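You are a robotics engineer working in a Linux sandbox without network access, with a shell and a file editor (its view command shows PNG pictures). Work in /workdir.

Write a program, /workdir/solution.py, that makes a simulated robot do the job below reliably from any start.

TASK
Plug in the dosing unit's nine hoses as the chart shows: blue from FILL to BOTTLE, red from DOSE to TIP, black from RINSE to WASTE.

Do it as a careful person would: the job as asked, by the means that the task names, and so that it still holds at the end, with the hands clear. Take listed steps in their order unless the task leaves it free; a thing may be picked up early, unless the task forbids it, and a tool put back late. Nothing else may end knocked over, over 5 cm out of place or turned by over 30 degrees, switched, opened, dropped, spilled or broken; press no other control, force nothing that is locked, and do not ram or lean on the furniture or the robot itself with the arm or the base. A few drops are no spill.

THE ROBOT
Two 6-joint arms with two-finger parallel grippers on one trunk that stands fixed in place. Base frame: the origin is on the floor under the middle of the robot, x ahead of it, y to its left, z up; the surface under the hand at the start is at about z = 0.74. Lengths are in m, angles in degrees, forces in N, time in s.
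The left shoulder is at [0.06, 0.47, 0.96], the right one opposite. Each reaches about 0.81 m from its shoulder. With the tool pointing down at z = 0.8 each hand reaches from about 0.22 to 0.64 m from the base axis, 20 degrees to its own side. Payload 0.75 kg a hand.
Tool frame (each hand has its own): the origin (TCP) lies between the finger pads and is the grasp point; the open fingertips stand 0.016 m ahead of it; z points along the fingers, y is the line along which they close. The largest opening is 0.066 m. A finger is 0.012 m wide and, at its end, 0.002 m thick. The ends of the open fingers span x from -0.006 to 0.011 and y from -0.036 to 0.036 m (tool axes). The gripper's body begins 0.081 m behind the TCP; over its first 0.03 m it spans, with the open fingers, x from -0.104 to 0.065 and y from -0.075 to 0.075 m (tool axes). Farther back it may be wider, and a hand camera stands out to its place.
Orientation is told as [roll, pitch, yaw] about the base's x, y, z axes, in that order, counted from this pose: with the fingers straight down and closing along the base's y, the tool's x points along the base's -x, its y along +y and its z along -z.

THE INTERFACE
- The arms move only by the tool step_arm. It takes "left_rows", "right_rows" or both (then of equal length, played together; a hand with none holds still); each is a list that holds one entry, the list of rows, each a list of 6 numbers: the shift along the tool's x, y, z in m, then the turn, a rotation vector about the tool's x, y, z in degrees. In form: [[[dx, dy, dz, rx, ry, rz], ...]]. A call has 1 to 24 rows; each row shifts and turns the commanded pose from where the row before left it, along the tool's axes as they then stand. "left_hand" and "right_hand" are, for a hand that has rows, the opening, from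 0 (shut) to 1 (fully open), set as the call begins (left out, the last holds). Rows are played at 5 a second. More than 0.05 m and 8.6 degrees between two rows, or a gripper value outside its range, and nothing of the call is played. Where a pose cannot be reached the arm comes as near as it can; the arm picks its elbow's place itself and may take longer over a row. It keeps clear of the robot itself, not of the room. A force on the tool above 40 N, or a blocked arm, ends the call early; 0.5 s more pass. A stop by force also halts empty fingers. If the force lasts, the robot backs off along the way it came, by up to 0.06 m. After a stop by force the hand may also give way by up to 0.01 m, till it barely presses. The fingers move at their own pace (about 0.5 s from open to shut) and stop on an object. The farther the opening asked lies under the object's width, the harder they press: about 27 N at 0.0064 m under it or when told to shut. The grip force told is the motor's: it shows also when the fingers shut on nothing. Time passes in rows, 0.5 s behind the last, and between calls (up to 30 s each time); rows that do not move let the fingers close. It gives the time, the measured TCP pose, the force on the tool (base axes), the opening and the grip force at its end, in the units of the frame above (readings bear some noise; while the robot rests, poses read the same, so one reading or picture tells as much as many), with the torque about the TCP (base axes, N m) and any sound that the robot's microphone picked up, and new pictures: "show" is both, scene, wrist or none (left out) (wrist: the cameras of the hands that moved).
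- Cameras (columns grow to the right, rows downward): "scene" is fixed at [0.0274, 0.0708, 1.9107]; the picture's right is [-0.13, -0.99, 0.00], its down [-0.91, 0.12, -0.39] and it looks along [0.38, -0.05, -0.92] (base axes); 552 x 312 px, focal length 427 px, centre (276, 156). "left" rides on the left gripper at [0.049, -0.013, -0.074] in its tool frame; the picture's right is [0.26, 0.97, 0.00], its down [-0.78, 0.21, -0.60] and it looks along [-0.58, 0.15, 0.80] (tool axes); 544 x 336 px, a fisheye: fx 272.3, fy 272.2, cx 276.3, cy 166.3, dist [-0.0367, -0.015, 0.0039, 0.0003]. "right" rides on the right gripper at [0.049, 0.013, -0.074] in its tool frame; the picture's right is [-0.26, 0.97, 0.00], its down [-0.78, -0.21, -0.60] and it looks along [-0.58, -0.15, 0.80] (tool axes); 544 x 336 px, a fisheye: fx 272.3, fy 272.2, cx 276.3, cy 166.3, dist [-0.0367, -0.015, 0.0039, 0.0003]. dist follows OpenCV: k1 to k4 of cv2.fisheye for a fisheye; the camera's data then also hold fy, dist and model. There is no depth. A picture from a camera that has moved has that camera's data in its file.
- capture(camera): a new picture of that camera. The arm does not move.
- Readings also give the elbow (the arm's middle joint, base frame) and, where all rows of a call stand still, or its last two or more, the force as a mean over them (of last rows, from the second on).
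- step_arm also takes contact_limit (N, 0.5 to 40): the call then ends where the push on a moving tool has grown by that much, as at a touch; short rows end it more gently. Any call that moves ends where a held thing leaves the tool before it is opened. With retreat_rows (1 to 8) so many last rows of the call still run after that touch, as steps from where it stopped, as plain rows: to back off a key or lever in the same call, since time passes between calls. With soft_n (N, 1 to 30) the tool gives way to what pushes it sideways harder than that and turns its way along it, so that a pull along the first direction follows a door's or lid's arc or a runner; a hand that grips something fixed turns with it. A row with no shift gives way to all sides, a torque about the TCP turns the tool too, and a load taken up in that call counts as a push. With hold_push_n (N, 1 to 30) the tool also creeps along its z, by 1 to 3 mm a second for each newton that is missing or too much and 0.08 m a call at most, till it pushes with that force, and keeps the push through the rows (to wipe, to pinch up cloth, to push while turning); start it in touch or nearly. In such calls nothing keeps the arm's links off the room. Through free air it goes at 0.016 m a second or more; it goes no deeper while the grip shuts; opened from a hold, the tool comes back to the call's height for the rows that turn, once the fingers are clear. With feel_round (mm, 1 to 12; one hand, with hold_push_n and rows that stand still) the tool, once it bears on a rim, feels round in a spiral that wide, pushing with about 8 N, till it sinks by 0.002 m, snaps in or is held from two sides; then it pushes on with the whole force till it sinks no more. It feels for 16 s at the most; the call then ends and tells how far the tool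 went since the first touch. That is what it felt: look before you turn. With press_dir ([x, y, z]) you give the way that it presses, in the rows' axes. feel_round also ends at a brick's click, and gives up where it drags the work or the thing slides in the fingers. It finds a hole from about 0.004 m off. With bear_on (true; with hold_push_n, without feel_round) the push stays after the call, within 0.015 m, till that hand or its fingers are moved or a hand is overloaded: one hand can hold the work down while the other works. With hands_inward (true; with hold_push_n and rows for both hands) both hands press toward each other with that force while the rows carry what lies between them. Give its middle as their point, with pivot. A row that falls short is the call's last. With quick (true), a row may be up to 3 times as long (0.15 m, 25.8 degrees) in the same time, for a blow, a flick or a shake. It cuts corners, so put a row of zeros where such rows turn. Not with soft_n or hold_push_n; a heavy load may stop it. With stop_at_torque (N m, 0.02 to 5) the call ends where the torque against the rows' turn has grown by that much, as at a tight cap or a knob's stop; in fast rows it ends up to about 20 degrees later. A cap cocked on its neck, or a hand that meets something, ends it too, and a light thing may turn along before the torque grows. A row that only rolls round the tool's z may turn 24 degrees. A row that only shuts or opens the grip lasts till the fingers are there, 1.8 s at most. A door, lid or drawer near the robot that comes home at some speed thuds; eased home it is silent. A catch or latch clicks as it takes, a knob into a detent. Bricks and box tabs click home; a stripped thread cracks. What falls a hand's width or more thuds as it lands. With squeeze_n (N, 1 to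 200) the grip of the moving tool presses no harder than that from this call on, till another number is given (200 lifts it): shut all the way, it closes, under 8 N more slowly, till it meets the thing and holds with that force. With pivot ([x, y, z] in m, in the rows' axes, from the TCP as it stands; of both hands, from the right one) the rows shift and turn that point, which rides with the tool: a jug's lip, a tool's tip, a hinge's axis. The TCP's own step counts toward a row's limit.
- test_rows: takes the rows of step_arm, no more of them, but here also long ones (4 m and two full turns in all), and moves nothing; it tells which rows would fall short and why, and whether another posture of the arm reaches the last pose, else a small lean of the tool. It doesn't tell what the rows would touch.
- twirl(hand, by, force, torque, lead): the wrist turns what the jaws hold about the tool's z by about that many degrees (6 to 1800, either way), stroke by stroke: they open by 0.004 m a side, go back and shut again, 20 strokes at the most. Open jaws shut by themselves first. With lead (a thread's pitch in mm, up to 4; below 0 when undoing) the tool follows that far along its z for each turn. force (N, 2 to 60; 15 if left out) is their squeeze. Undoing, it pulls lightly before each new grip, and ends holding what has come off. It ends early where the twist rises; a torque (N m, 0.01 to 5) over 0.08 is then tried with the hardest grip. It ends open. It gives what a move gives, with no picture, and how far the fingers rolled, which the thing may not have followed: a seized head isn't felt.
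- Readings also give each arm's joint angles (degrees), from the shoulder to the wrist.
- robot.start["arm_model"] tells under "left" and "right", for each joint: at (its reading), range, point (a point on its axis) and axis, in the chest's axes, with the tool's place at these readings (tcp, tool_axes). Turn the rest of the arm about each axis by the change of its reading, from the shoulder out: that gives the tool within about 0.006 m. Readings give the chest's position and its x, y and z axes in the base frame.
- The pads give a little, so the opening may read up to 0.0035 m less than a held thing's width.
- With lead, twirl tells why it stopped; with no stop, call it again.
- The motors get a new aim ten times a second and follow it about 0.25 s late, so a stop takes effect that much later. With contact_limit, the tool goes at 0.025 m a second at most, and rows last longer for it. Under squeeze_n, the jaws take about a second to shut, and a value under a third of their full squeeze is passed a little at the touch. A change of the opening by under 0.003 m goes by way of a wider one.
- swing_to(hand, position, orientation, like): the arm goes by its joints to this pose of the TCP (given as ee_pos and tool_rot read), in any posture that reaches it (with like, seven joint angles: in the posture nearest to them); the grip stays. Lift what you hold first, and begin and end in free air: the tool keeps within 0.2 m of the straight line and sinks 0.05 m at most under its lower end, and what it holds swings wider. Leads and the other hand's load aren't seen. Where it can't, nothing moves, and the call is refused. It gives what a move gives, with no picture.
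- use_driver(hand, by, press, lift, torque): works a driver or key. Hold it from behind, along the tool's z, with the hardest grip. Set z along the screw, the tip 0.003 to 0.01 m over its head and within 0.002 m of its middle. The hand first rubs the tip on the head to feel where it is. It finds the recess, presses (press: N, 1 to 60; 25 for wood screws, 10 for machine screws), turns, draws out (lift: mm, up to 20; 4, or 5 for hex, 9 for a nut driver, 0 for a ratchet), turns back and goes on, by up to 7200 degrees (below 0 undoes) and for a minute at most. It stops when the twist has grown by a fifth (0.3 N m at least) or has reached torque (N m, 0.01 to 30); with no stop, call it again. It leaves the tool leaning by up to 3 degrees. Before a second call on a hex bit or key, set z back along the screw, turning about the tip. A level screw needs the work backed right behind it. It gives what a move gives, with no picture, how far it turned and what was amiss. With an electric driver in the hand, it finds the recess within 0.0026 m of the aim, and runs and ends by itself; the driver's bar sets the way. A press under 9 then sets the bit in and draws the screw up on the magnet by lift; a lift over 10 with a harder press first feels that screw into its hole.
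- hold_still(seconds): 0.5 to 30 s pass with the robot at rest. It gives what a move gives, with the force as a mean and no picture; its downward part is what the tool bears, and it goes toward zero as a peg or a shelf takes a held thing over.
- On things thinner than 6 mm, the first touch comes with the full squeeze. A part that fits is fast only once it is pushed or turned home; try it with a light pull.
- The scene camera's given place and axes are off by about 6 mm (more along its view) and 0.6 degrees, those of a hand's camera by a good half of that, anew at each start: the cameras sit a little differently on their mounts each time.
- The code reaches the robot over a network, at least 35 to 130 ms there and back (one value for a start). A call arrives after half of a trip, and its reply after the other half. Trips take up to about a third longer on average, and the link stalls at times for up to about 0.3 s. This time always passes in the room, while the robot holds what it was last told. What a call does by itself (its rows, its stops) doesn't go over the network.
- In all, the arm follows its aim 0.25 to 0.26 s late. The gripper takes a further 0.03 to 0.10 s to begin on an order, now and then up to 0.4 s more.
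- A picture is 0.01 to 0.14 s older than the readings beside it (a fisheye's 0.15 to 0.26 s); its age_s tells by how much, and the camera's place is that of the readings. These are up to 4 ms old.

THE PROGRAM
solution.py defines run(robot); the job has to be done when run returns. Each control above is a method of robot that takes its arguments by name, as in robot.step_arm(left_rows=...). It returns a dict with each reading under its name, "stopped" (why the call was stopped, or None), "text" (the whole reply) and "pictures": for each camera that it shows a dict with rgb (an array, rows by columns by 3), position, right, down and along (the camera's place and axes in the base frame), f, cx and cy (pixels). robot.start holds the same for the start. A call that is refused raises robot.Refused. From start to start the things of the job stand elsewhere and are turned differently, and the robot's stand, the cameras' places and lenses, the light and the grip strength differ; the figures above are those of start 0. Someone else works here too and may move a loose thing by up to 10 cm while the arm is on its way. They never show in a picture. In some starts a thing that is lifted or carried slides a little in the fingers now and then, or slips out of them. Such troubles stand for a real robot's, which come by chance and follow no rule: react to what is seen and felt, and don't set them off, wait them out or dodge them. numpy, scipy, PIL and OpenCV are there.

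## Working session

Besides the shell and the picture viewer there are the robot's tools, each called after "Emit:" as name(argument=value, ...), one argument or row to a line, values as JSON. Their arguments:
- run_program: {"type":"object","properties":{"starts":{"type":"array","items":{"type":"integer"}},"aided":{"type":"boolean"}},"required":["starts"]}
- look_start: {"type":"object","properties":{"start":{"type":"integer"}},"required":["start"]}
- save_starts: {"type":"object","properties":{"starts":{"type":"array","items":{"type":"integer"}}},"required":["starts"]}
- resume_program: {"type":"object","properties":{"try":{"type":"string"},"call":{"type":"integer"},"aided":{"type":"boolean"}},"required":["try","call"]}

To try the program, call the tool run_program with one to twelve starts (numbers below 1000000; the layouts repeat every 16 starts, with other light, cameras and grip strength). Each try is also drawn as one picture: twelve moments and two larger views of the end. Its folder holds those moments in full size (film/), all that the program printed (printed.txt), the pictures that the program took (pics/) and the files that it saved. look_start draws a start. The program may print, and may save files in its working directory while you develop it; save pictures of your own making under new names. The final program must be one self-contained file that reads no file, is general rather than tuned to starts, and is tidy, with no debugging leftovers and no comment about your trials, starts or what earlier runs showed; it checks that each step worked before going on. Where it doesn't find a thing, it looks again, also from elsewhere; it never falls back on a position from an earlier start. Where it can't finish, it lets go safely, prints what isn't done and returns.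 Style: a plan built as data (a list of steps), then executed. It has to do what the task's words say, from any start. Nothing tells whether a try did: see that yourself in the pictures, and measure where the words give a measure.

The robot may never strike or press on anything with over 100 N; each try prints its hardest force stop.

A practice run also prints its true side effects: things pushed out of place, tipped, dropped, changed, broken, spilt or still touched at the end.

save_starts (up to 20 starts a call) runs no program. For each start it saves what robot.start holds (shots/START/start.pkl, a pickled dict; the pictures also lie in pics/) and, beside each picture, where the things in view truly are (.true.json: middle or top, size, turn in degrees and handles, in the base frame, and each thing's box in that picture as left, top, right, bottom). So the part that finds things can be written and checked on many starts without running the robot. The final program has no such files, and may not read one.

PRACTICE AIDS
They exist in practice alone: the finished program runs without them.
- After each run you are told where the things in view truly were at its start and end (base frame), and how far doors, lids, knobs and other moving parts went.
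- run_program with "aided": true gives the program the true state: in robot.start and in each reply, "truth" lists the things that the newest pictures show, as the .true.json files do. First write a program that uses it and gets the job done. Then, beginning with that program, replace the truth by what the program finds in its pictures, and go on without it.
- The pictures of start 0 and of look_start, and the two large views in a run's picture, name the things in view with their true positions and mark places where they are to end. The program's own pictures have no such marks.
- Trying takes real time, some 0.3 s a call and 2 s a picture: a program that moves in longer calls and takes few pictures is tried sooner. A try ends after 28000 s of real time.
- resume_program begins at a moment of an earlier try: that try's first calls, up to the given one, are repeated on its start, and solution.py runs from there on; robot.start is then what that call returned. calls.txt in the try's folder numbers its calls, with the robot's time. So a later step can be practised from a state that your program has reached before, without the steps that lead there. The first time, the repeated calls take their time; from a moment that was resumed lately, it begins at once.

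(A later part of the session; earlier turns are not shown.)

View /workdir/v/a.png

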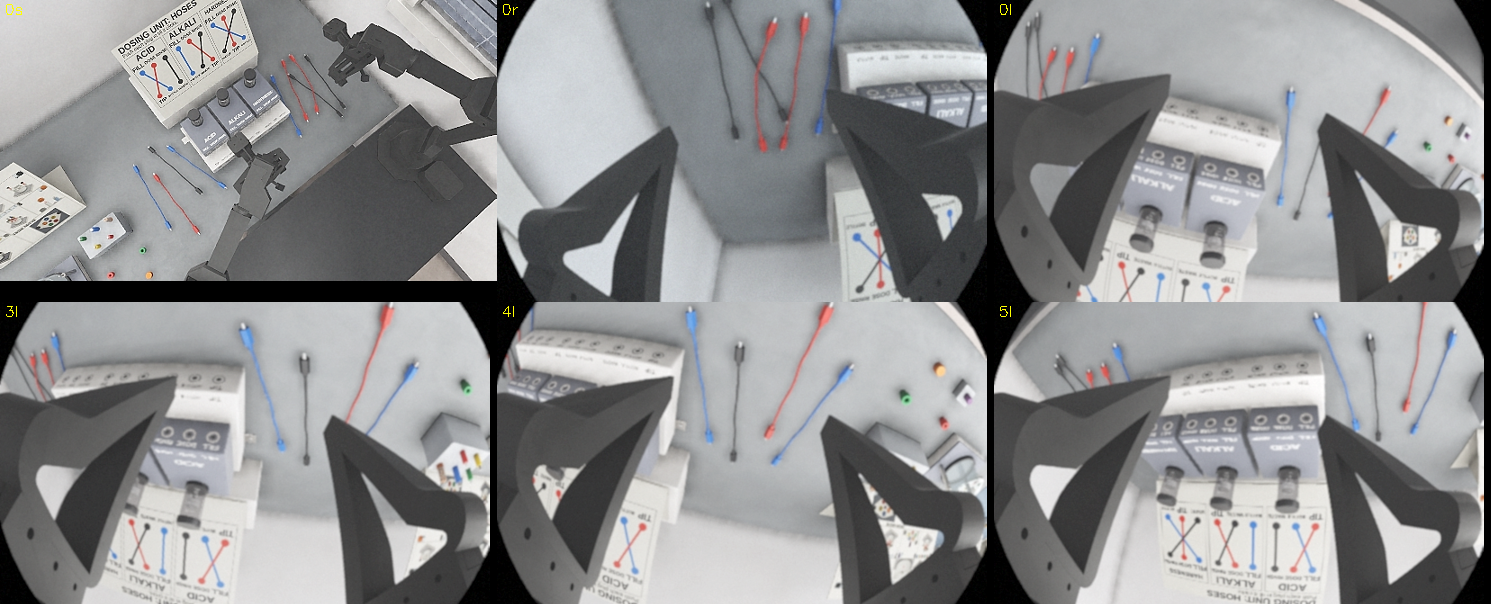

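```bash
cd /workdir && wc -l src/*.py && cat src/a_geometry.py src/b_arm.py
```

```text
  221 src/a_geometry.py
  206 src/b_arm.py
  179 src/c_calibration.py
  321 src/d_plugs.py
  160 src/e_hand.py
  618 src/f_job.py
 1705 total
"""Plugs the dosing unit's nine hoses in as its chart shows.

Both arms are first calibrated on the printed rings of the sockets. Then, module by module, each
hose goes into its lower socket and is laid out on the table, and its free plug is fetched from
there to the upper socket. Lengths are in m and angles in radians; a pose is a 4 x 4 matrix.
"""
from contextlib import suppress
from dataclasses import dataclass
from itertools import groupby, permutations, product

import cv2
import numpy as np
from scipy import ndimage
from scipy.optimize import least_squares
from scipy.spatial.transform import Rotation

DEG = np.pi / 180
X, Y, Z = np.eye(3)
TABLE = 0.74
COLOURS = ("blue", "red", "black")
MODULES = ("ACID", "ALKALI", "HARDNESS")

# The unit's frame: origin at the middle lower socket, x into the face, y to the left, z up.
# Sockets 0 to 8 are the lower ones from left to right, 9 to 17 the upper ones.
SOCKETS = np.array([[0.055 * row, 0.116 * (1 - module) + 0.034 * (1 - column), 0.056 * row]
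                    for row in (0, 1) for module in range(3) for column in range(3)])
SOCKET_HEIGHT = 0.034
RING = 0.00787
CHART = np.array([[0.301 + 0.042 * row, 0.133 * (1 - module) + 0.042 * (1 - column), 0.143 + 0.086 * row]
                  for row in (0, 1) for module in range(3) for column in range(3)])
# Boxes as lowest and highest corner: housing, modules, cylinders, and the chart on its stand.
UNIT_BOXES = np.array([[[0.0, -0.179, -0.04], [0.24, 0.179, 0.027]],
                       [[0.055, -0.169, 0.0], [0.2, 0.169, 0.082]],
                       [[0.146, -0.135, 0.0], [0.185, 0.135, 0.152]],
                       [[0.243, -0.222, -0.04], [0.5, 0.222, 0.15]],
                       [[0.29, -0.222, 0.0], [0.5, 0.222, 0.4]]])
BENCH = np.array([[-0.227, -0.547], [0.32, 0.547]])
WALL = np.array([[[-1.0, -1.0, -1.0], [1.0, BENCH[0, 1], 1.0]]])
PEDESTAL = np.array([[[-0.3, -0.6, 0.0], [0.175, 0.6, 0.9]]])


class Trouble(Exception):
    """A step did not work out."""


class Missing(Trouble):
    """The plug for a step was not found, or cannot be taken where it lies."""


# ---------------------------------------------------------------- geometry

def frame(place=(0, 0, 0), turn=(0, 0, 0)):
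    """The pose with this origin and rotation vector."""
    pose = np.eye(4)
    pose[:3, :3] = cv2.Rodrigues(np.array(turn, float))[0]
    pose[:3, 3] = place
    return pose


def inverse(pose):
    return np.linalg.inv(pose)


def carried(pose, points):
    return np.asarray(points) @ pose[:3, :3].T + pose[:3, 3]


def difference(start, end):
    """Shift and rotation vector from one pose to another, in the axes of the first."""
    step = inverse(start) @ end
    return np.r_[step[:3, 3], Rotation.from_matrix(step[:3, :3]).as_rotvec()]


def shifted(pose, shift):
    return frame(shift) @ pose


def heading(pose):
    return np.arctan2(pose[1, 0], pose[0, 0])


def wrapped(angle):
    return (angle + np.pi) % (2 * np.pi) - np.pi


def norm(vectors):
    return np.linalg.norm(vectors, axis=-1)


def direction(vectors):
    return vectors / (norm(vectors)[..., None] + 1e-12)


def tool_pose(place, yaw=0.0, tilt=0.0, roll=0.0):
    """Fingers down, then tilted forward, rolled about the forward line and turned about z."""
    return frame(place, yaw * Z) @ frame(turn=roll * X) @ frame(turn=(np.pi - tilt) * Y)


def box_distance(points, boxes):
    """The distance of each point from the nearest box; negative inside one."""
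    outside = np.maximum(boxes[:, 0] - points[..., None, :], points[..., None, :] - boxes[:, 1])
    return (norm(np.maximum(outside, 0)) + np.minimum(outside.max(-1), 0)).min(-1)


class Camera:
    """A fisheye picture with the pose that it was taken from."""

    def __init__(self, picture, pose):
        self.picture, self.pose = picture, pose
        self.eye = pose[:3, 3]
        self.focal = np.array([picture["f"], picture["fy"]])
        self.centre = np.array([picture["cx"], picture["cy"]])
        self.size = np.array(picture["rgb"].shape[1::-1])

    def at(self, pose):
        return Camera(self.picture, pose)

    def seen_from(self, pose):
        return self.at(inverse(pose) @ self.pose)

    def nudged(self, change):
        return self.at(self.pose @ frame(change[:3], change[3:]))

    def stretch(self, angle):
        square, k = angle * angle, self.picture["dist"]
        return 1 + square * (k[0] + square * (k[1] + square * (k[2] + square * k[3])))

    def project(self, points):
        local = (np.asarray(points) - self.eye) @ self.pose[:3, :3]
        radius = np.hypot(local[..., 0], local[..., 1]) + 1e-12
        angle = np.minimum(np.arctan2(radius, local[..., 2]), 1.5)
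        return local[..., :2] * (angle * self.stretch(angle) / radius)[..., None] * self.focal + self.centre

    def ray(self, pixels):
        flat = (np.asarray(pixels, float) - self.centre) / self.focal
        angle = radius = norm(flat)[..., None]
        for _ in range(6):
            angle = radius / self.stretch(angle)
        return np.concatenate([direction(flat) * np.sin(angle), np.cos(angle)], -1) @ self.pose[:3, :3].T

    def on_level(self, pixels, height):
        ray = self.ray(pixels)
        return self.eye + ray * ((height - self.eye[2]) / ray[..., 2])[..., None]

    def shows(self, pixels, margin=3):
        inside = ((pixels > margin) & (pixels < self.size - 1 - margin)).all(-1)
        return inside & (norm((pixels - self.centre) / self.focal) < 0.98)

    def edge_normals(self, points, tangents, outward):
        """Pixels of points on edges, and the edges' outward normals in the picture."""
        pixels = self.project(points)
        along = self.project(points + 1e-4 * direction(tangents)) - pixels
        normals = direction(along[..., ::-1] * [1, -1])
        side = ((self.project(points + 1e-3 * outward) - pixels) * normals).sum(-1)
        return pixels, normals * np.sign(side)[..., None]

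    def layer(self, name):
        """Log brightness, or how strongly each pixel shows a hose colour."""
        if name not in self.picture:
            rgb = self.picture["rgb"].astype(np.float32)
            if name in ("red", "blue"):
                own = 0 if name == "red" else 2
                self.picture[name] = (rgb[..., own] - (rgb[..., 1] + rgb[..., 2 - own]) / 2) / 100
            else:
                self.picture[name] = np.log(rgb.mean(2) + 10) * (-1 if name == "black" else 1)
        return self.picture[name]

    def slopes(self, name, blur):
        key = (name, blur)
        if key not in self.picture:
            self.picture[key] = np.dstack([ndimage.gaussian_filter(self.layer(name), blur, order=order)
                                           for order in ((0, 1), (1, 0))])
        return self.picture[key]

    def clutter(self):
        """How much of each pixel's surroundings is edge."""
        if "clutter" not in self.picture:
            self.picture["clutter"] = ndimage.gaussian_filter(np.tanh(norm(self.slopes("light", 1.2)) / 0.05), 3)
        return self.picture["clutter"]

    def sample(self, name, points):
        return sample(self.layer(name), self.project(points))


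def sample(image, pixels):
    pixels = np.asarray(pixels, np.float32)
    rows = pixels.reshape(-1, pixels.shape[-2], 2)
    values = cv2.remap(image, rows, None, cv2.INTER_LINEAR, borderMode=cv2.BORDER_REPLICATE)
    return values.reshape(pixels.shape[:-1] + image.shape[2:])


def grid(middle, across, down, half_width, half_height, step):
    """A raster of points on a plane, to resample a picture on."""
    columns, rows = (np.arange(-round(half / step), round(half / step) + 1) * step
                     for half in (half_width, half_height))
    return middle + columns[None, :, None] * across + rows[:, None, None] * down


def peak(profiles):
    """Place (in samples from the middle) and height of each row's maximum; height 0 at its ends."""
    rows, count = np.arange(len(profiles)), profiles.shape[1]
    best = profiles.argmax(1)
    inner = best.clip(1, count - 2)
    before, here, after = (profiles[rows, inner + k] for k in (-1, 0, 1))
    fine = (0.5 * (before - after) / np.minimum(before - 2 * here + after, -1e-9)).clip(-1, 1)
    return inner + fine - (count - 1) / 2, np.where(best == inner, here, 0)


def fall_profiles(image, pixels, normals, reach):
    """How fast the image falls off along each normal, in half pixels up to reach either way."""
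    offsets = np.arange(-reach - 3, reach + 3.01, 0.5)
    values = sample(image, pixels[:, None] + normals[:, None] * offsets[:, None])
    return -2 * ndimage.gaussian_filter1d(values, 1.5, axis=1, order=1)[:, 6:-6]


def maxima(score, size, least):
    """Rows and columns of the local maxima above least, the highest first."""
    rows, columns = np.nonzero((score == ndimage.maximum_filter(score, size)) & (score > least))
    return sorted(zip(rows, columns), key=lambda at: -score[at])


# ---------------------------------------------------------------- the arms

JOINTS = [0, 1, 3, 4, 5, 6]
LIMITS = np.array([[-170, 170], [-98, 66], [16, 172], [-170, 170], [13, 120], [-171, 171]]) * DEG
FULL_GAP = 0.066
ROW_SHIFT, ROW_TURN, CALL_ROWS = 0.034, 7 * DEG, 24
# Averaging a path over one swing of a hanging hose (in rows) leaves the hose at rest.
SMOOTHING = np.array([0.8, 1, 1, 1, 0.8]) / 4.6


class Arm:
    """One arm. Its joint angles are the true ones: the readings plus the calibrated offsets."""

    def __init__(self, robot, side):
        self.robot, self.side = robot, side
        self.sign = 1 if side == "left" else -1
        self.senses = np.array([-self.sign, 1, 1, -self.sign, 1, -self.sign])
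        model = robot.start["arm_model"][side]
        points, angles = np.array(model["point"]), np.radians(model["at"])[JOINTS] * self.senses
        upper = points[3] - points[1]
        self.shoulder = points[1] + robot.start["chest position"]
        self.upper, self.fore = norm(upper), norm(points[5] - points[3])
        self.hand = norm(np.array(model["tcp"]) - points[5])
        self.crank = np.arctan2(upper @ [np.cos(angles[0]), np.sin(angles[0]), 0], upper[2]) - angles[1]
        self.offsets = np.zeros(6)
        self.note(robot.start)
        picture = robot.start["pictures"][side]
        seen = frame(picture["position"])
        seen[:3, :3] = Rotation.from_matrix(np.array([picture[k] for k in ("right", "down", "along")]).T).as_matrix()
        self.mount = inverse(self.pose()) @ seen
        self.aim, self.synced = self.reading, False
        # How far the aim must lead each joint while it turns down (row 0) and up (row 1).
        self.lead = np.array([[-0.15, -1.5, -0.7, 0, 0, 0], [0.15, -0.25, 0.05, 0, 0, 0]]) * DEG
        self.way = np.zeros(6, int)
        self.sounds = []

    def note(self, reply):
        self.reply = reply
        told = frame(reply[self.side + "_ee_pos"])
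        told[:3, :3] = Rotation.from_euler("xyz", reply[self.side + "_tool_rot"], degrees=True).as_matrix()
        near = np.radians(reply[self.side + "_joint angles"])[JOINTS] * self.senses
        exact = self.solve(told @ frame(turn=np.pi * Y))
        self.reading = near if exact is None or np.abs(exact - near).max() > 2 * DEG else exact
        self.gap = reply[self.side + "_finger_gap"]
        self.force = np.array(reply[self.side + "_ft_force"])

    @property
    def joints(self):
        return self.reading + self.offsets

    def links(self, q):
        """Elbow, wrist and the forearm's frame."""
        base = frame(self.shoulder, q[0] * Z)
        elbow = carried(base @ frame(turn=(q[1] + self.crank) * Y), self.upper * Z)
        forearm = frame(elbow, q[0] * Z) @ frame(turn=(q[1] + q[2]) * Y) @ frame(self.fore * Z)
        return elbow, forearm[:3, 3], forearm

    def pose(self, q=None):
        q = self.joints if q is None else q
        wrist = frame(turn=q[3] * Z) @ frame(turn=q[4] * Y) @ frame(self.hand * Z, q[5] * Z)
        return self.links(q)[2] @ wrist

    def jacobian(self, q, point=(0, 0, 0)):
        """How a point of the tool moves with each joint."""
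        place = carried(self.pose(q), point)
        return np.array([carried(self.pose(q + 1e-6 * unit), point) - place for unit in np.eye(6)]).T / 1e-6

    def solve(self, pose):
        """The joint angles for a pose, elbow up and wrist bent down; None if it is too far."""
        reach = carried(pose, -self.hand * Z) - self.shoulder
        cosine = (reach @ reach - self.upper ** 2 - self.fore ** 2) / (2 * self.upper * self.fore)
        if abs(cosine) > 1:
            return None
        bend = np.arccos(cosine)
        inner = np.arctan2(self.fore * np.sin(bend), self.upper + self.fore * cosine)
        lift = np.arctan2(np.hypot(*reach[:2]), reach[2]) - inner - self.crank
        q = np.array([np.arctan2(reach[1], reach[0]), lift, bend + self.crank, 0, 0, 0])
        rest = self.links(q)[2][:3, :3].T @ pose[:3, :3]
        q[3:] = (np.arctan2(rest[1, 2], rest[0, 2]), np.arccos(rest[2, 2].clip(-1, 1)),
                 np.arctan2(rest[2, 1], -rest[2, 0]))
        return q

    def margin(self, pose):
        """How far the joints stay from their limits in a pose; negative if it can't be taken."""
        q = self.solve(pose)
        if q is None:
            return -np.pi
        spare = np.minimum(q - self.offsets - LIMITS[:, 0], LIMITS[:, 1] - q + self.offsets)
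        return min(spare.min(), (q[2] - self.crank - 14 * DEG) / 2)

    def reaches(self, pose):
        return self.margin(pose) >= 0

    def path(self, poses):
        """Joint angles along straight lines through the poses; the wrist's joints turn evenly."""
        path = [self.joints]
        for pose in poses:
            start, end = path[-1], self.solve(pose)
            if self.margin(pose) < -4 * DEG:
                raise Trouble("a pose is out of reach")
            first, last = self.pose(start)[:3, 3], pose[:3, 3]
            count = int(max(norm(last - first) / 0.012, np.abs(end - start).max() / (4 * DEG))) + 1
            for share in np.arange(1, count) / count:
                q = start + share * (end - start)
                slope = self.jacobian(q)[:, :3]
                for _ in range(3):
                    miss = first + share * (last - first) - self.pose(q)[:3, 3]
                    q[:3] += np.linalg.solve(slope.T @ slope + 2e-4 * np.eye(3), slope.T @ miss)
                    q[2] = max(q[2], self.crank + 10 * DEG)
                path.append(q)
            path.append(end)

    def move(self, *poses, pace=1.0, gap=None, look=False):
        """Goes through the poses in free air; gives a picture from the end if asked."""
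        path = self.path(poses)
        places = [self.pose(q) for q in path]
        steps = np.array([difference(a, b) for a, b in zip(places, places[1:])])
        cost = np.max([norm(steps[:, :3]) / (ROW_SHIFT * pace), norm(steps[:, 3:]) / ROW_TURN,
                       np.abs(np.diff(path, axis=0)).max(1) / (10 * DEG)], 0)
        clock = np.r_[0, np.cumsum(cost + 1e-9)]
        calls = int(clock[-1] / (CALL_ROWS - len(SMOOTHING) - 1)) + 1
        for call in range(calls):
            times = clock[-1] / calls * (call + np.linspace(0, 1, int(clock[-1] / calls) + 2))
            if len(times) > 3:
                times = np.convolve(np.pad(times, len(SMOOTHING) - 1, "edge"), SMOOTHING, "valid")
            rows = np.array([np.interp(times[1:], clock, column) for column in path.T]).T
            self.follow(rows, gap, look and call == calls - 1)
        return self.camera() if look else None

    def follow(self, rows, gap, look):
        """Plays joint angles, leading each joint by what its friction needs, and learns that lead."""
        lead, way, last = self.aim - self.reading, self.way.copy(), self.joints
        aims, columns = [], np.arange(6)
        driven = np.zeros(6, bool)
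        for q in rows:
            wanted = (q > last).astype(int)
            turning = np.abs(q - last) > np.where(wanted == way, 0.01, 0.12) * DEG
            way, last = np.where(turning, wanted, way), np.where(turning, q, last)
            driven |= turning
            lead = np.where(turning, self.lead[way, columns], lead)
            aims.append(last - self.offsets + lead)
        self.play(aims + aims[-1:] * 2 * look, gap, look)
        _keep('lead', side=self.side, q=self.joints, lag=self.aim - self.reading, way=way, driven=driven, miss=rows[-1] - self.joints)
        change = np.where(driven, self.aim - self.reading - self.lead[way, columns], 0)
        self.lead[way, columns] += change
        self.lead[1 - way, columns] += change * np.where(columns > 2, 1, 0.5 * (way == self.way))
        self.lead[1 - way, columns] += np.maximum(self.lead[0] - self.lead[1], 0) * (1 - 2 * way)
        self.way = way

    def play(self, aims, gap=None, look=False):
        """Sends aims (joint angles as they are read) as rows."""
        rows, last = [], self.pose(self.aim)
        for aim in aims:
            pose = self.pose(aim)
            step = difference(last, pose)
            count = int(max(norm(step[:3]) / 0.049, norm(step[3:]) / (8.5 * DEG))) + 1
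            for left in range(count, 0, -1):
                step = difference(last, pose) / left
                rows.append([*map(float, step[:3]), *map(float, step[3:] / DEG)])
                last = last @ frame(step[:3], step[3:])
        self.aim = aims[-1]
        for first in range(0, len(rows), CALL_ROWS):
            order = {self.side + "_rows": [rows[first:first + CALL_ROWS]]}
            if gap is not None:
                order[self.side + "_hand"] = gap / FULL_GAP
            if look and first + CALL_ROWS >= len(rows):
                order["show"] = "wrist"
            self.call(self.robot.step_arm, **order)

    def call(self, control, **order):
        try:
            self.note(control(**order))
        except self.robot.Refused as refusal:
            self.aim, self.synced = self.reading, False
            raise Trouble(f"the {self.side} arm refused: {refusal}") from refusal
        self.sounds += [line for line in self.reply["text"].splitlines() if line.startswith("heard")]
        if self.reply["stopped"] or "out of reach" in self.reply["text"]:
            self.aim, self.synced = self.reading, False
            raise Trouble(f"the {self.side} arm stopped: {self.reply['stopped'] or 'out of reach'}")

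    def heard(self, sound):
        """How often a sound has come during this arm's calls."""
        return sum(line.count(sound) for line in self.sounds)

    def swing(self, pose):
        """Goes to a pose in free air by the joints, which also makes the aim known exactly."""
        aim = self.solve(pose) - self.offsets
        told = self.pose(aim)
        angles = Rotation.from_matrix((told @ frame(turn=np.pi * Y))[:3, :3]).as_euler("xyz", degrees=True)
        self.call(self.robot.swing_to, hand=self.side, position=told[:3, 3].tolist(),
                  orientation=angles.tolist(), like=np.insert(aim * self.senses / DEG, 2, 0).tolist())
        self.aim, self.synced = aim, True

    def grip(self, gap, look=False):
        self.play([self.aim] * 3, gap, look)
        return self.camera() if look else None

    def camera(self):
        """The hand camera's picture at the present pose, in the base frame."""
        pictures = self.reply.get("pictures") or {}
        if self.side not in pictures:
            pictures = self.robot.capture(camera=self.side)["pictures"]
        return Camera(dict(pictures[self.side]), self.pose() @ self.mount)
```

```bash
cd /workdir && cat src/c_calibration.py
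```

```text
# ---------------------------------------------------------------- calibration

# Straight pieces of the open fingers' outline as the right camera sees it (tool frame, mm).
FINGER_EDGES = np.array([[[-0.7, 32.3, 12.1], [-16.8, 36.4, -43.9]], [[-1.0, 32.4, 14.0], [2.9, 32.2, 14.0]],
                         [[9.4, 34.8, 13.2], [16.1, 48.7, -19.9]], [[-2.7, -33.3, 12.7], [-19.0, -36.4, -43.4]],
                         [[-1.2, -32.2, 14.3], [2.7, -31.8, 14.3]], [[9.0, -35.7, 13.2], [16.1, -48.9, -20.1]]]) / 1000
MOUNT_SPREAD = np.array([0.004] * 3 + [0.3 * DEG] * 3)
AROUND = np.array([[0, np.cos(a), np.sin(a)] for a in np.arange(32) * np.pi / 16])


def fit_mount(arm, picture):
    """Where the hand camera sits, from the open fingers' outline: pose and whitening matrix, or None."""
    grey = picture["rgb"].mean(2, dtype=np.float32) / 100
    nominal = Camera(dict(picture, grey=grey), arm.mount)
    edges = FINGER_EDGES * [1, -arm.sign, 1]
    shares = [np.linspace(0, 1, count)[:, None] for count in (20, 8, 14) * 2]
    points = np.vstack([a + share * (b - a) for (a, b), share in zip(edges, shares)])
    tangents = np.vstack([0 * share + b - a for (a, b), share in zip(edges, shares)])
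    core = np.c_[np.full(len(points), 0.002), 0.04 * np.sign(points[:, 1]), np.full(len(points), -0.012)]
    _, normals = nominal.edge_normals(points, tangents, direction(points - core))
    span = np.arange(-0.012, 0.0121, 0.001)
    shifts = np.stack(np.meshgrid(span, span, span), -1).reshape(-1, 3)
    rise = (sample(nominal.slopes("grey", 2.0), nominal.project(points - shifts[:, None])) * normals).sum(-1)
    change = np.r_[shifts[np.tanh(rise / 0.08).sum(1).argmax()] @ arm.mount[:3, :3], 0, 0, 0]
    for reach in (5, 3, 2):
        pixels, normals = nominal.nudged(change).edge_normals(points, tangents, direction(points - core))
        offsets, strength = peak(-fall_profiles(grey, pixels, normals, reach))
        good, found = strength > 0.06, pixels + normals * offsets[:, None] / 2

        def misses(x):
            off = ((nominal.nudged(x).project(points) - found) * normals).sum(1)
            return np.r_[off[good] / 0.6, x / MOUNT_SPREAD / 2]

        fit = least_squares(misses, change, loss="soft_l1", x_scale=MOUNT_SPREAD)
        change = fit.x
    if (np.abs(fit.fun[:-6]) < 1.5).sum() < 0.6 * len(points):
        return None
    return nominal.nudged(change).pose, whitening(fit.jac, 0.0003, 0.05 * DEG)


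def whitening(jacobian, shift, turn):
    """The matrix that weighs a pose's error by a fit's own spread plus a least spread."""
    spread = np.linalg.inv(jacobian.T @ jacobian) + np.diag([shift ** 2] * 3 + [turn ** 2] * 3)
    return np.linalg.cholesky(np.linalg.inv(spread)).T


def ring_match(camera, points, step, upper):
    """How much each point of a raster on the unit's face looks like an empty socket."""
    radius = norm(grid(np.zeros(3), Y, Z, 0.0105, 0.0105, step / 4))
    ring, hole = np.abs(radius - RING) < 0.001, radius < 0.0033
    pattern = (ring - 0.4 * hole if upper else -0.5 * ring - hole).astype(np.float32)
    blur = 0.9 * norm(points.mean((0, 1)) - camera.eye) / camera.focal[0] / (step / 4)
    pattern = cv2.GaussianBlur(pattern, (0, 0), blur)[len(radius) // 2 % 4::4, len(radius) // 2 % 4::4]
    match = cv2.matchTemplate(camera.sample("light", points), pattern, cv2.TM_CCOEFF_NORMED)
    return np.pad(match, len(pattern) // 2) * camera.shows(camera.project(points), 8)


def find_unit(camera):
    """The unit's rough pose from the row of lower sockets, or None."""
    best, row = (6.5, None), SOCKETS[:9, 1]
    for distance in (0.36, 0.43, 0.52):
        points = grid([distance, camera.eye[1], TABLE + SOCKET_HEIGHT], Y, Z, 0.36, 0.11, 0.001)
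        match = ring_match(camera, points, 0.001, False)
        spots = maxima(match, 9, 0.55)[:30]
        if len(spots) < 6:
            continue
        places = camera.on_level(camera.project([points[at] for at in spots]), TABLE + SOCKET_HEIGHT)
        for a, b in np.argwhere(places[:, None, 1] > places[:, 1] + 0.1):
            span = places[a] - places[b]
            for i, j in np.argwhere(np.abs((row[:, None] - row) / norm(span) - 1) < 0.15):
                expected = places[b] + span * ((row - row[j]) / (row[i] - row[j]))[:, None]
                miss = norm(expected[:, None] - places).min(1)
                score = np.exp(-(miss / 0.004) ** 2).sum()
                if score > best[0] and abs(span[0]) < 0.6 * span[1]:
                    best = score, frame(expected[4], np.arctan2(-span[0], span[1]) * Z)
    return best[1]


def ring_edges(camera, sockets, reach):
    """Points on the printed rings: on the model, in the picture, and the normals there."""
    step = 0.0002
    radii = RING + np.arange(-round(reach / step) - 10, round(reach / step) + 11) * step
    middles = np.repeat(SOCKETS[sockets], len(AROUND), 0)
    outward = np.tile(AROUND, (len(sockets), 1))
    values = camera.sample("light", middles[:, None] + outward[:, None] * radii[:, None])
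    values = ndimage.gaussian_filter1d(values, 1.5, axis=1) * np.where(middles[:, 2:] > 0, 1, -1)
    inner, outer = values[:, 10:-10] - values[:, :-20], values[:, 10:-10] - values[:, 20:]
    offsets, strength = peak(inner + outer)
    at = (np.arange(len(middles)), (inner + outer).argmax(1))
    found = middles + outward * (RING + offsets * step)[:, None]
    pixels, normals = camera.edge_normals(found, np.cross(outward, X), outward)
    scale = ((camera.project(found + 0.001 * outward) - pixels) * normals).sum(1)
    good = (np.minimum(inner[at], outer[at]) > np.maximum(0.05, 0.31 * strength)) & (strength > 0)
    good = (good & (scale > 0.6) & camera.shows(pixels)).reshape(len(sockets), -1)
    good = (good & (good.sum(1, keepdims=True) >= 10)).ravel()
    return (middles + RING * outward)[good], pixels[good], normals[good]


def track_rings(camera, sockets, windows, spread):
    """Refines a camera's pose in the unit's frame on these empty sockets: the fit, or None."""
    change, spread = np.zeros(6), np.repeat(spread, 3)
    sockets = [k for k in sockets if camera.shows(camera.project(SOCKETS[k]), 8)]
    for window in windows:
        moved, pairs = camera.nudged(change), []
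        for k in sockets:
            points = grid(SOCKETS[k], Y, Z, window + 0.011, window + 0.011, 0.0005)
            match = ring_match(moved, points, 0.0005, k > 8)
            if match.max() > 0.55:
                pairs.append((SOCKETS[k], moved.project(points[np.unravel_index(match.argmax(), match.shape)])))
        if not pairs:
            return None
        points, pixels = map(np.array, zip(*pairs))
        change = least_squares(lambda x: np.r_[(camera.nudged(x).project(points) - pixels).ravel(), x / spread],
                               change, loss="cauchy", f_scale=2, x_scale=spread).x
    for reach in (0.002, 0.001):
        points, pixels, normals = ring_edges(camera.nudged(change), sockets, reach) if sockets else ([],) * 3
        if len(points) < 14:
            return None
        fit = least_squares(
            lambda x: np.r_[((camera.nudged(x).project(points) - pixels) * normals).sum(1) / 0.4, x / spread],
            change, loss="soft_l1", x_scale=spread)
        change = fit.x
    return fit if np.median(np.abs(fit.fun[:-6])) < 0.9 else None


def read_chart(camera, module):
    """The columns of one module's lower and upper sockets for each colour, or None if unclear."""
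    dots = CHART[[3 * module + column + 9 * row for row in (0, 1) for column in range(3)]]
    across, up = lattice(0.018, 0.018, step=0.002).T
    places = dots + (across[:, None] * Y + up[:, None] * direction(CHART[9] - CHART[0]))[:, None]
    if not camera.shows(camera.project(dots), 8).all():
        return None
    blue, red, light = (camera.sample(name, places) for name in ("blue", "red", "light"))
    paper = np.percentile(light, 70)
    blue, red = ((tint - np.median(tint)) * 230 / np.exp(paper) for tint in (blue, red))
    marks = np.array([blue, red, (paper - light) / 0.6 - 2 * np.maximum(blue, red).clip(0)])
    score, lower, upper = max((marks[range(3), :, lower].clip(None, marks[range(3), :, np.add(upper, 3)]).min(0).max(),
                               lower, upper) for lower in permutations(range(3)) for upper in permutations(range(3)))
    _keep("chart", module=module, score=score, lower=lower, upper=upper)
    return dict(zip(COLOURS, zip(lower, upper))) if score > 0.4 else None


class Calibration:
    """Finds the joints' offsets, the cameras' mounts and the unit's pose from sightings of rings."""

    def __init__(self, arms):
        self.arms, self.unit, self.sightings = arms, None, []
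        self.mounts = {arm: (arm.mount, np.diag(1 / MOUNT_SPREAD)) for arm in arms}

    def add(self, arm, camera, fit):
        pose = camera.nudged(fit.x).pose
        self.sightings.append((arm, arm.reading, pose, whitening(fit.jac, 0.0004, 0.1 * DEG)))

    def unpack(self, x):
        parts = {arm: (part[:6], self.mounts[arm][0] @ frame(part[6:9], part[9:]))
                 for arm, part in zip(self.arms, x[4:].reshape(-1, 12))}
        return frame(x[:3], x[3] * Z), parts

    def misses(self, x):
        unit, parts = self.unpack(x)
        misses = [[(x[2] - TABLE - SOCKET_HEIGHT) / 0.002]]
        for arm, part in zip(self.arms, x[4:].reshape(-1, 12)):
            misses += [part[:6] / (2 * DEG), self.mounts[arm][1] @ part[6:]]
        for arm, reading, seen, weight in self.sightings:
            offsets, mount = parts[arm]
            miss = weight @ difference(unit @ seen, arm.pose(reading + offsets) @ mount)
            misses.append(miss / (1 + miss @ miss / 25) ** 0.25)
        return np.concatenate(misses)

    def update(self):
        x = np.r_[self.unit[:3, 3], heading(self.unit)]
        for arm in self.arms:
            x = np.r_[x, arm.offsets, difference(self.mounts[arm][0], arm.mount)]
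        self.fit = least_squares(self.misses, x, x_scale=0.01, ftol=1e-4, max_nfev=20)
        self.unit, parts = self.unpack(self.fit.x)
        for arm, (offsets, mount) in parts.items():
            arm.offsets, arm.mount = offsets, mount
```

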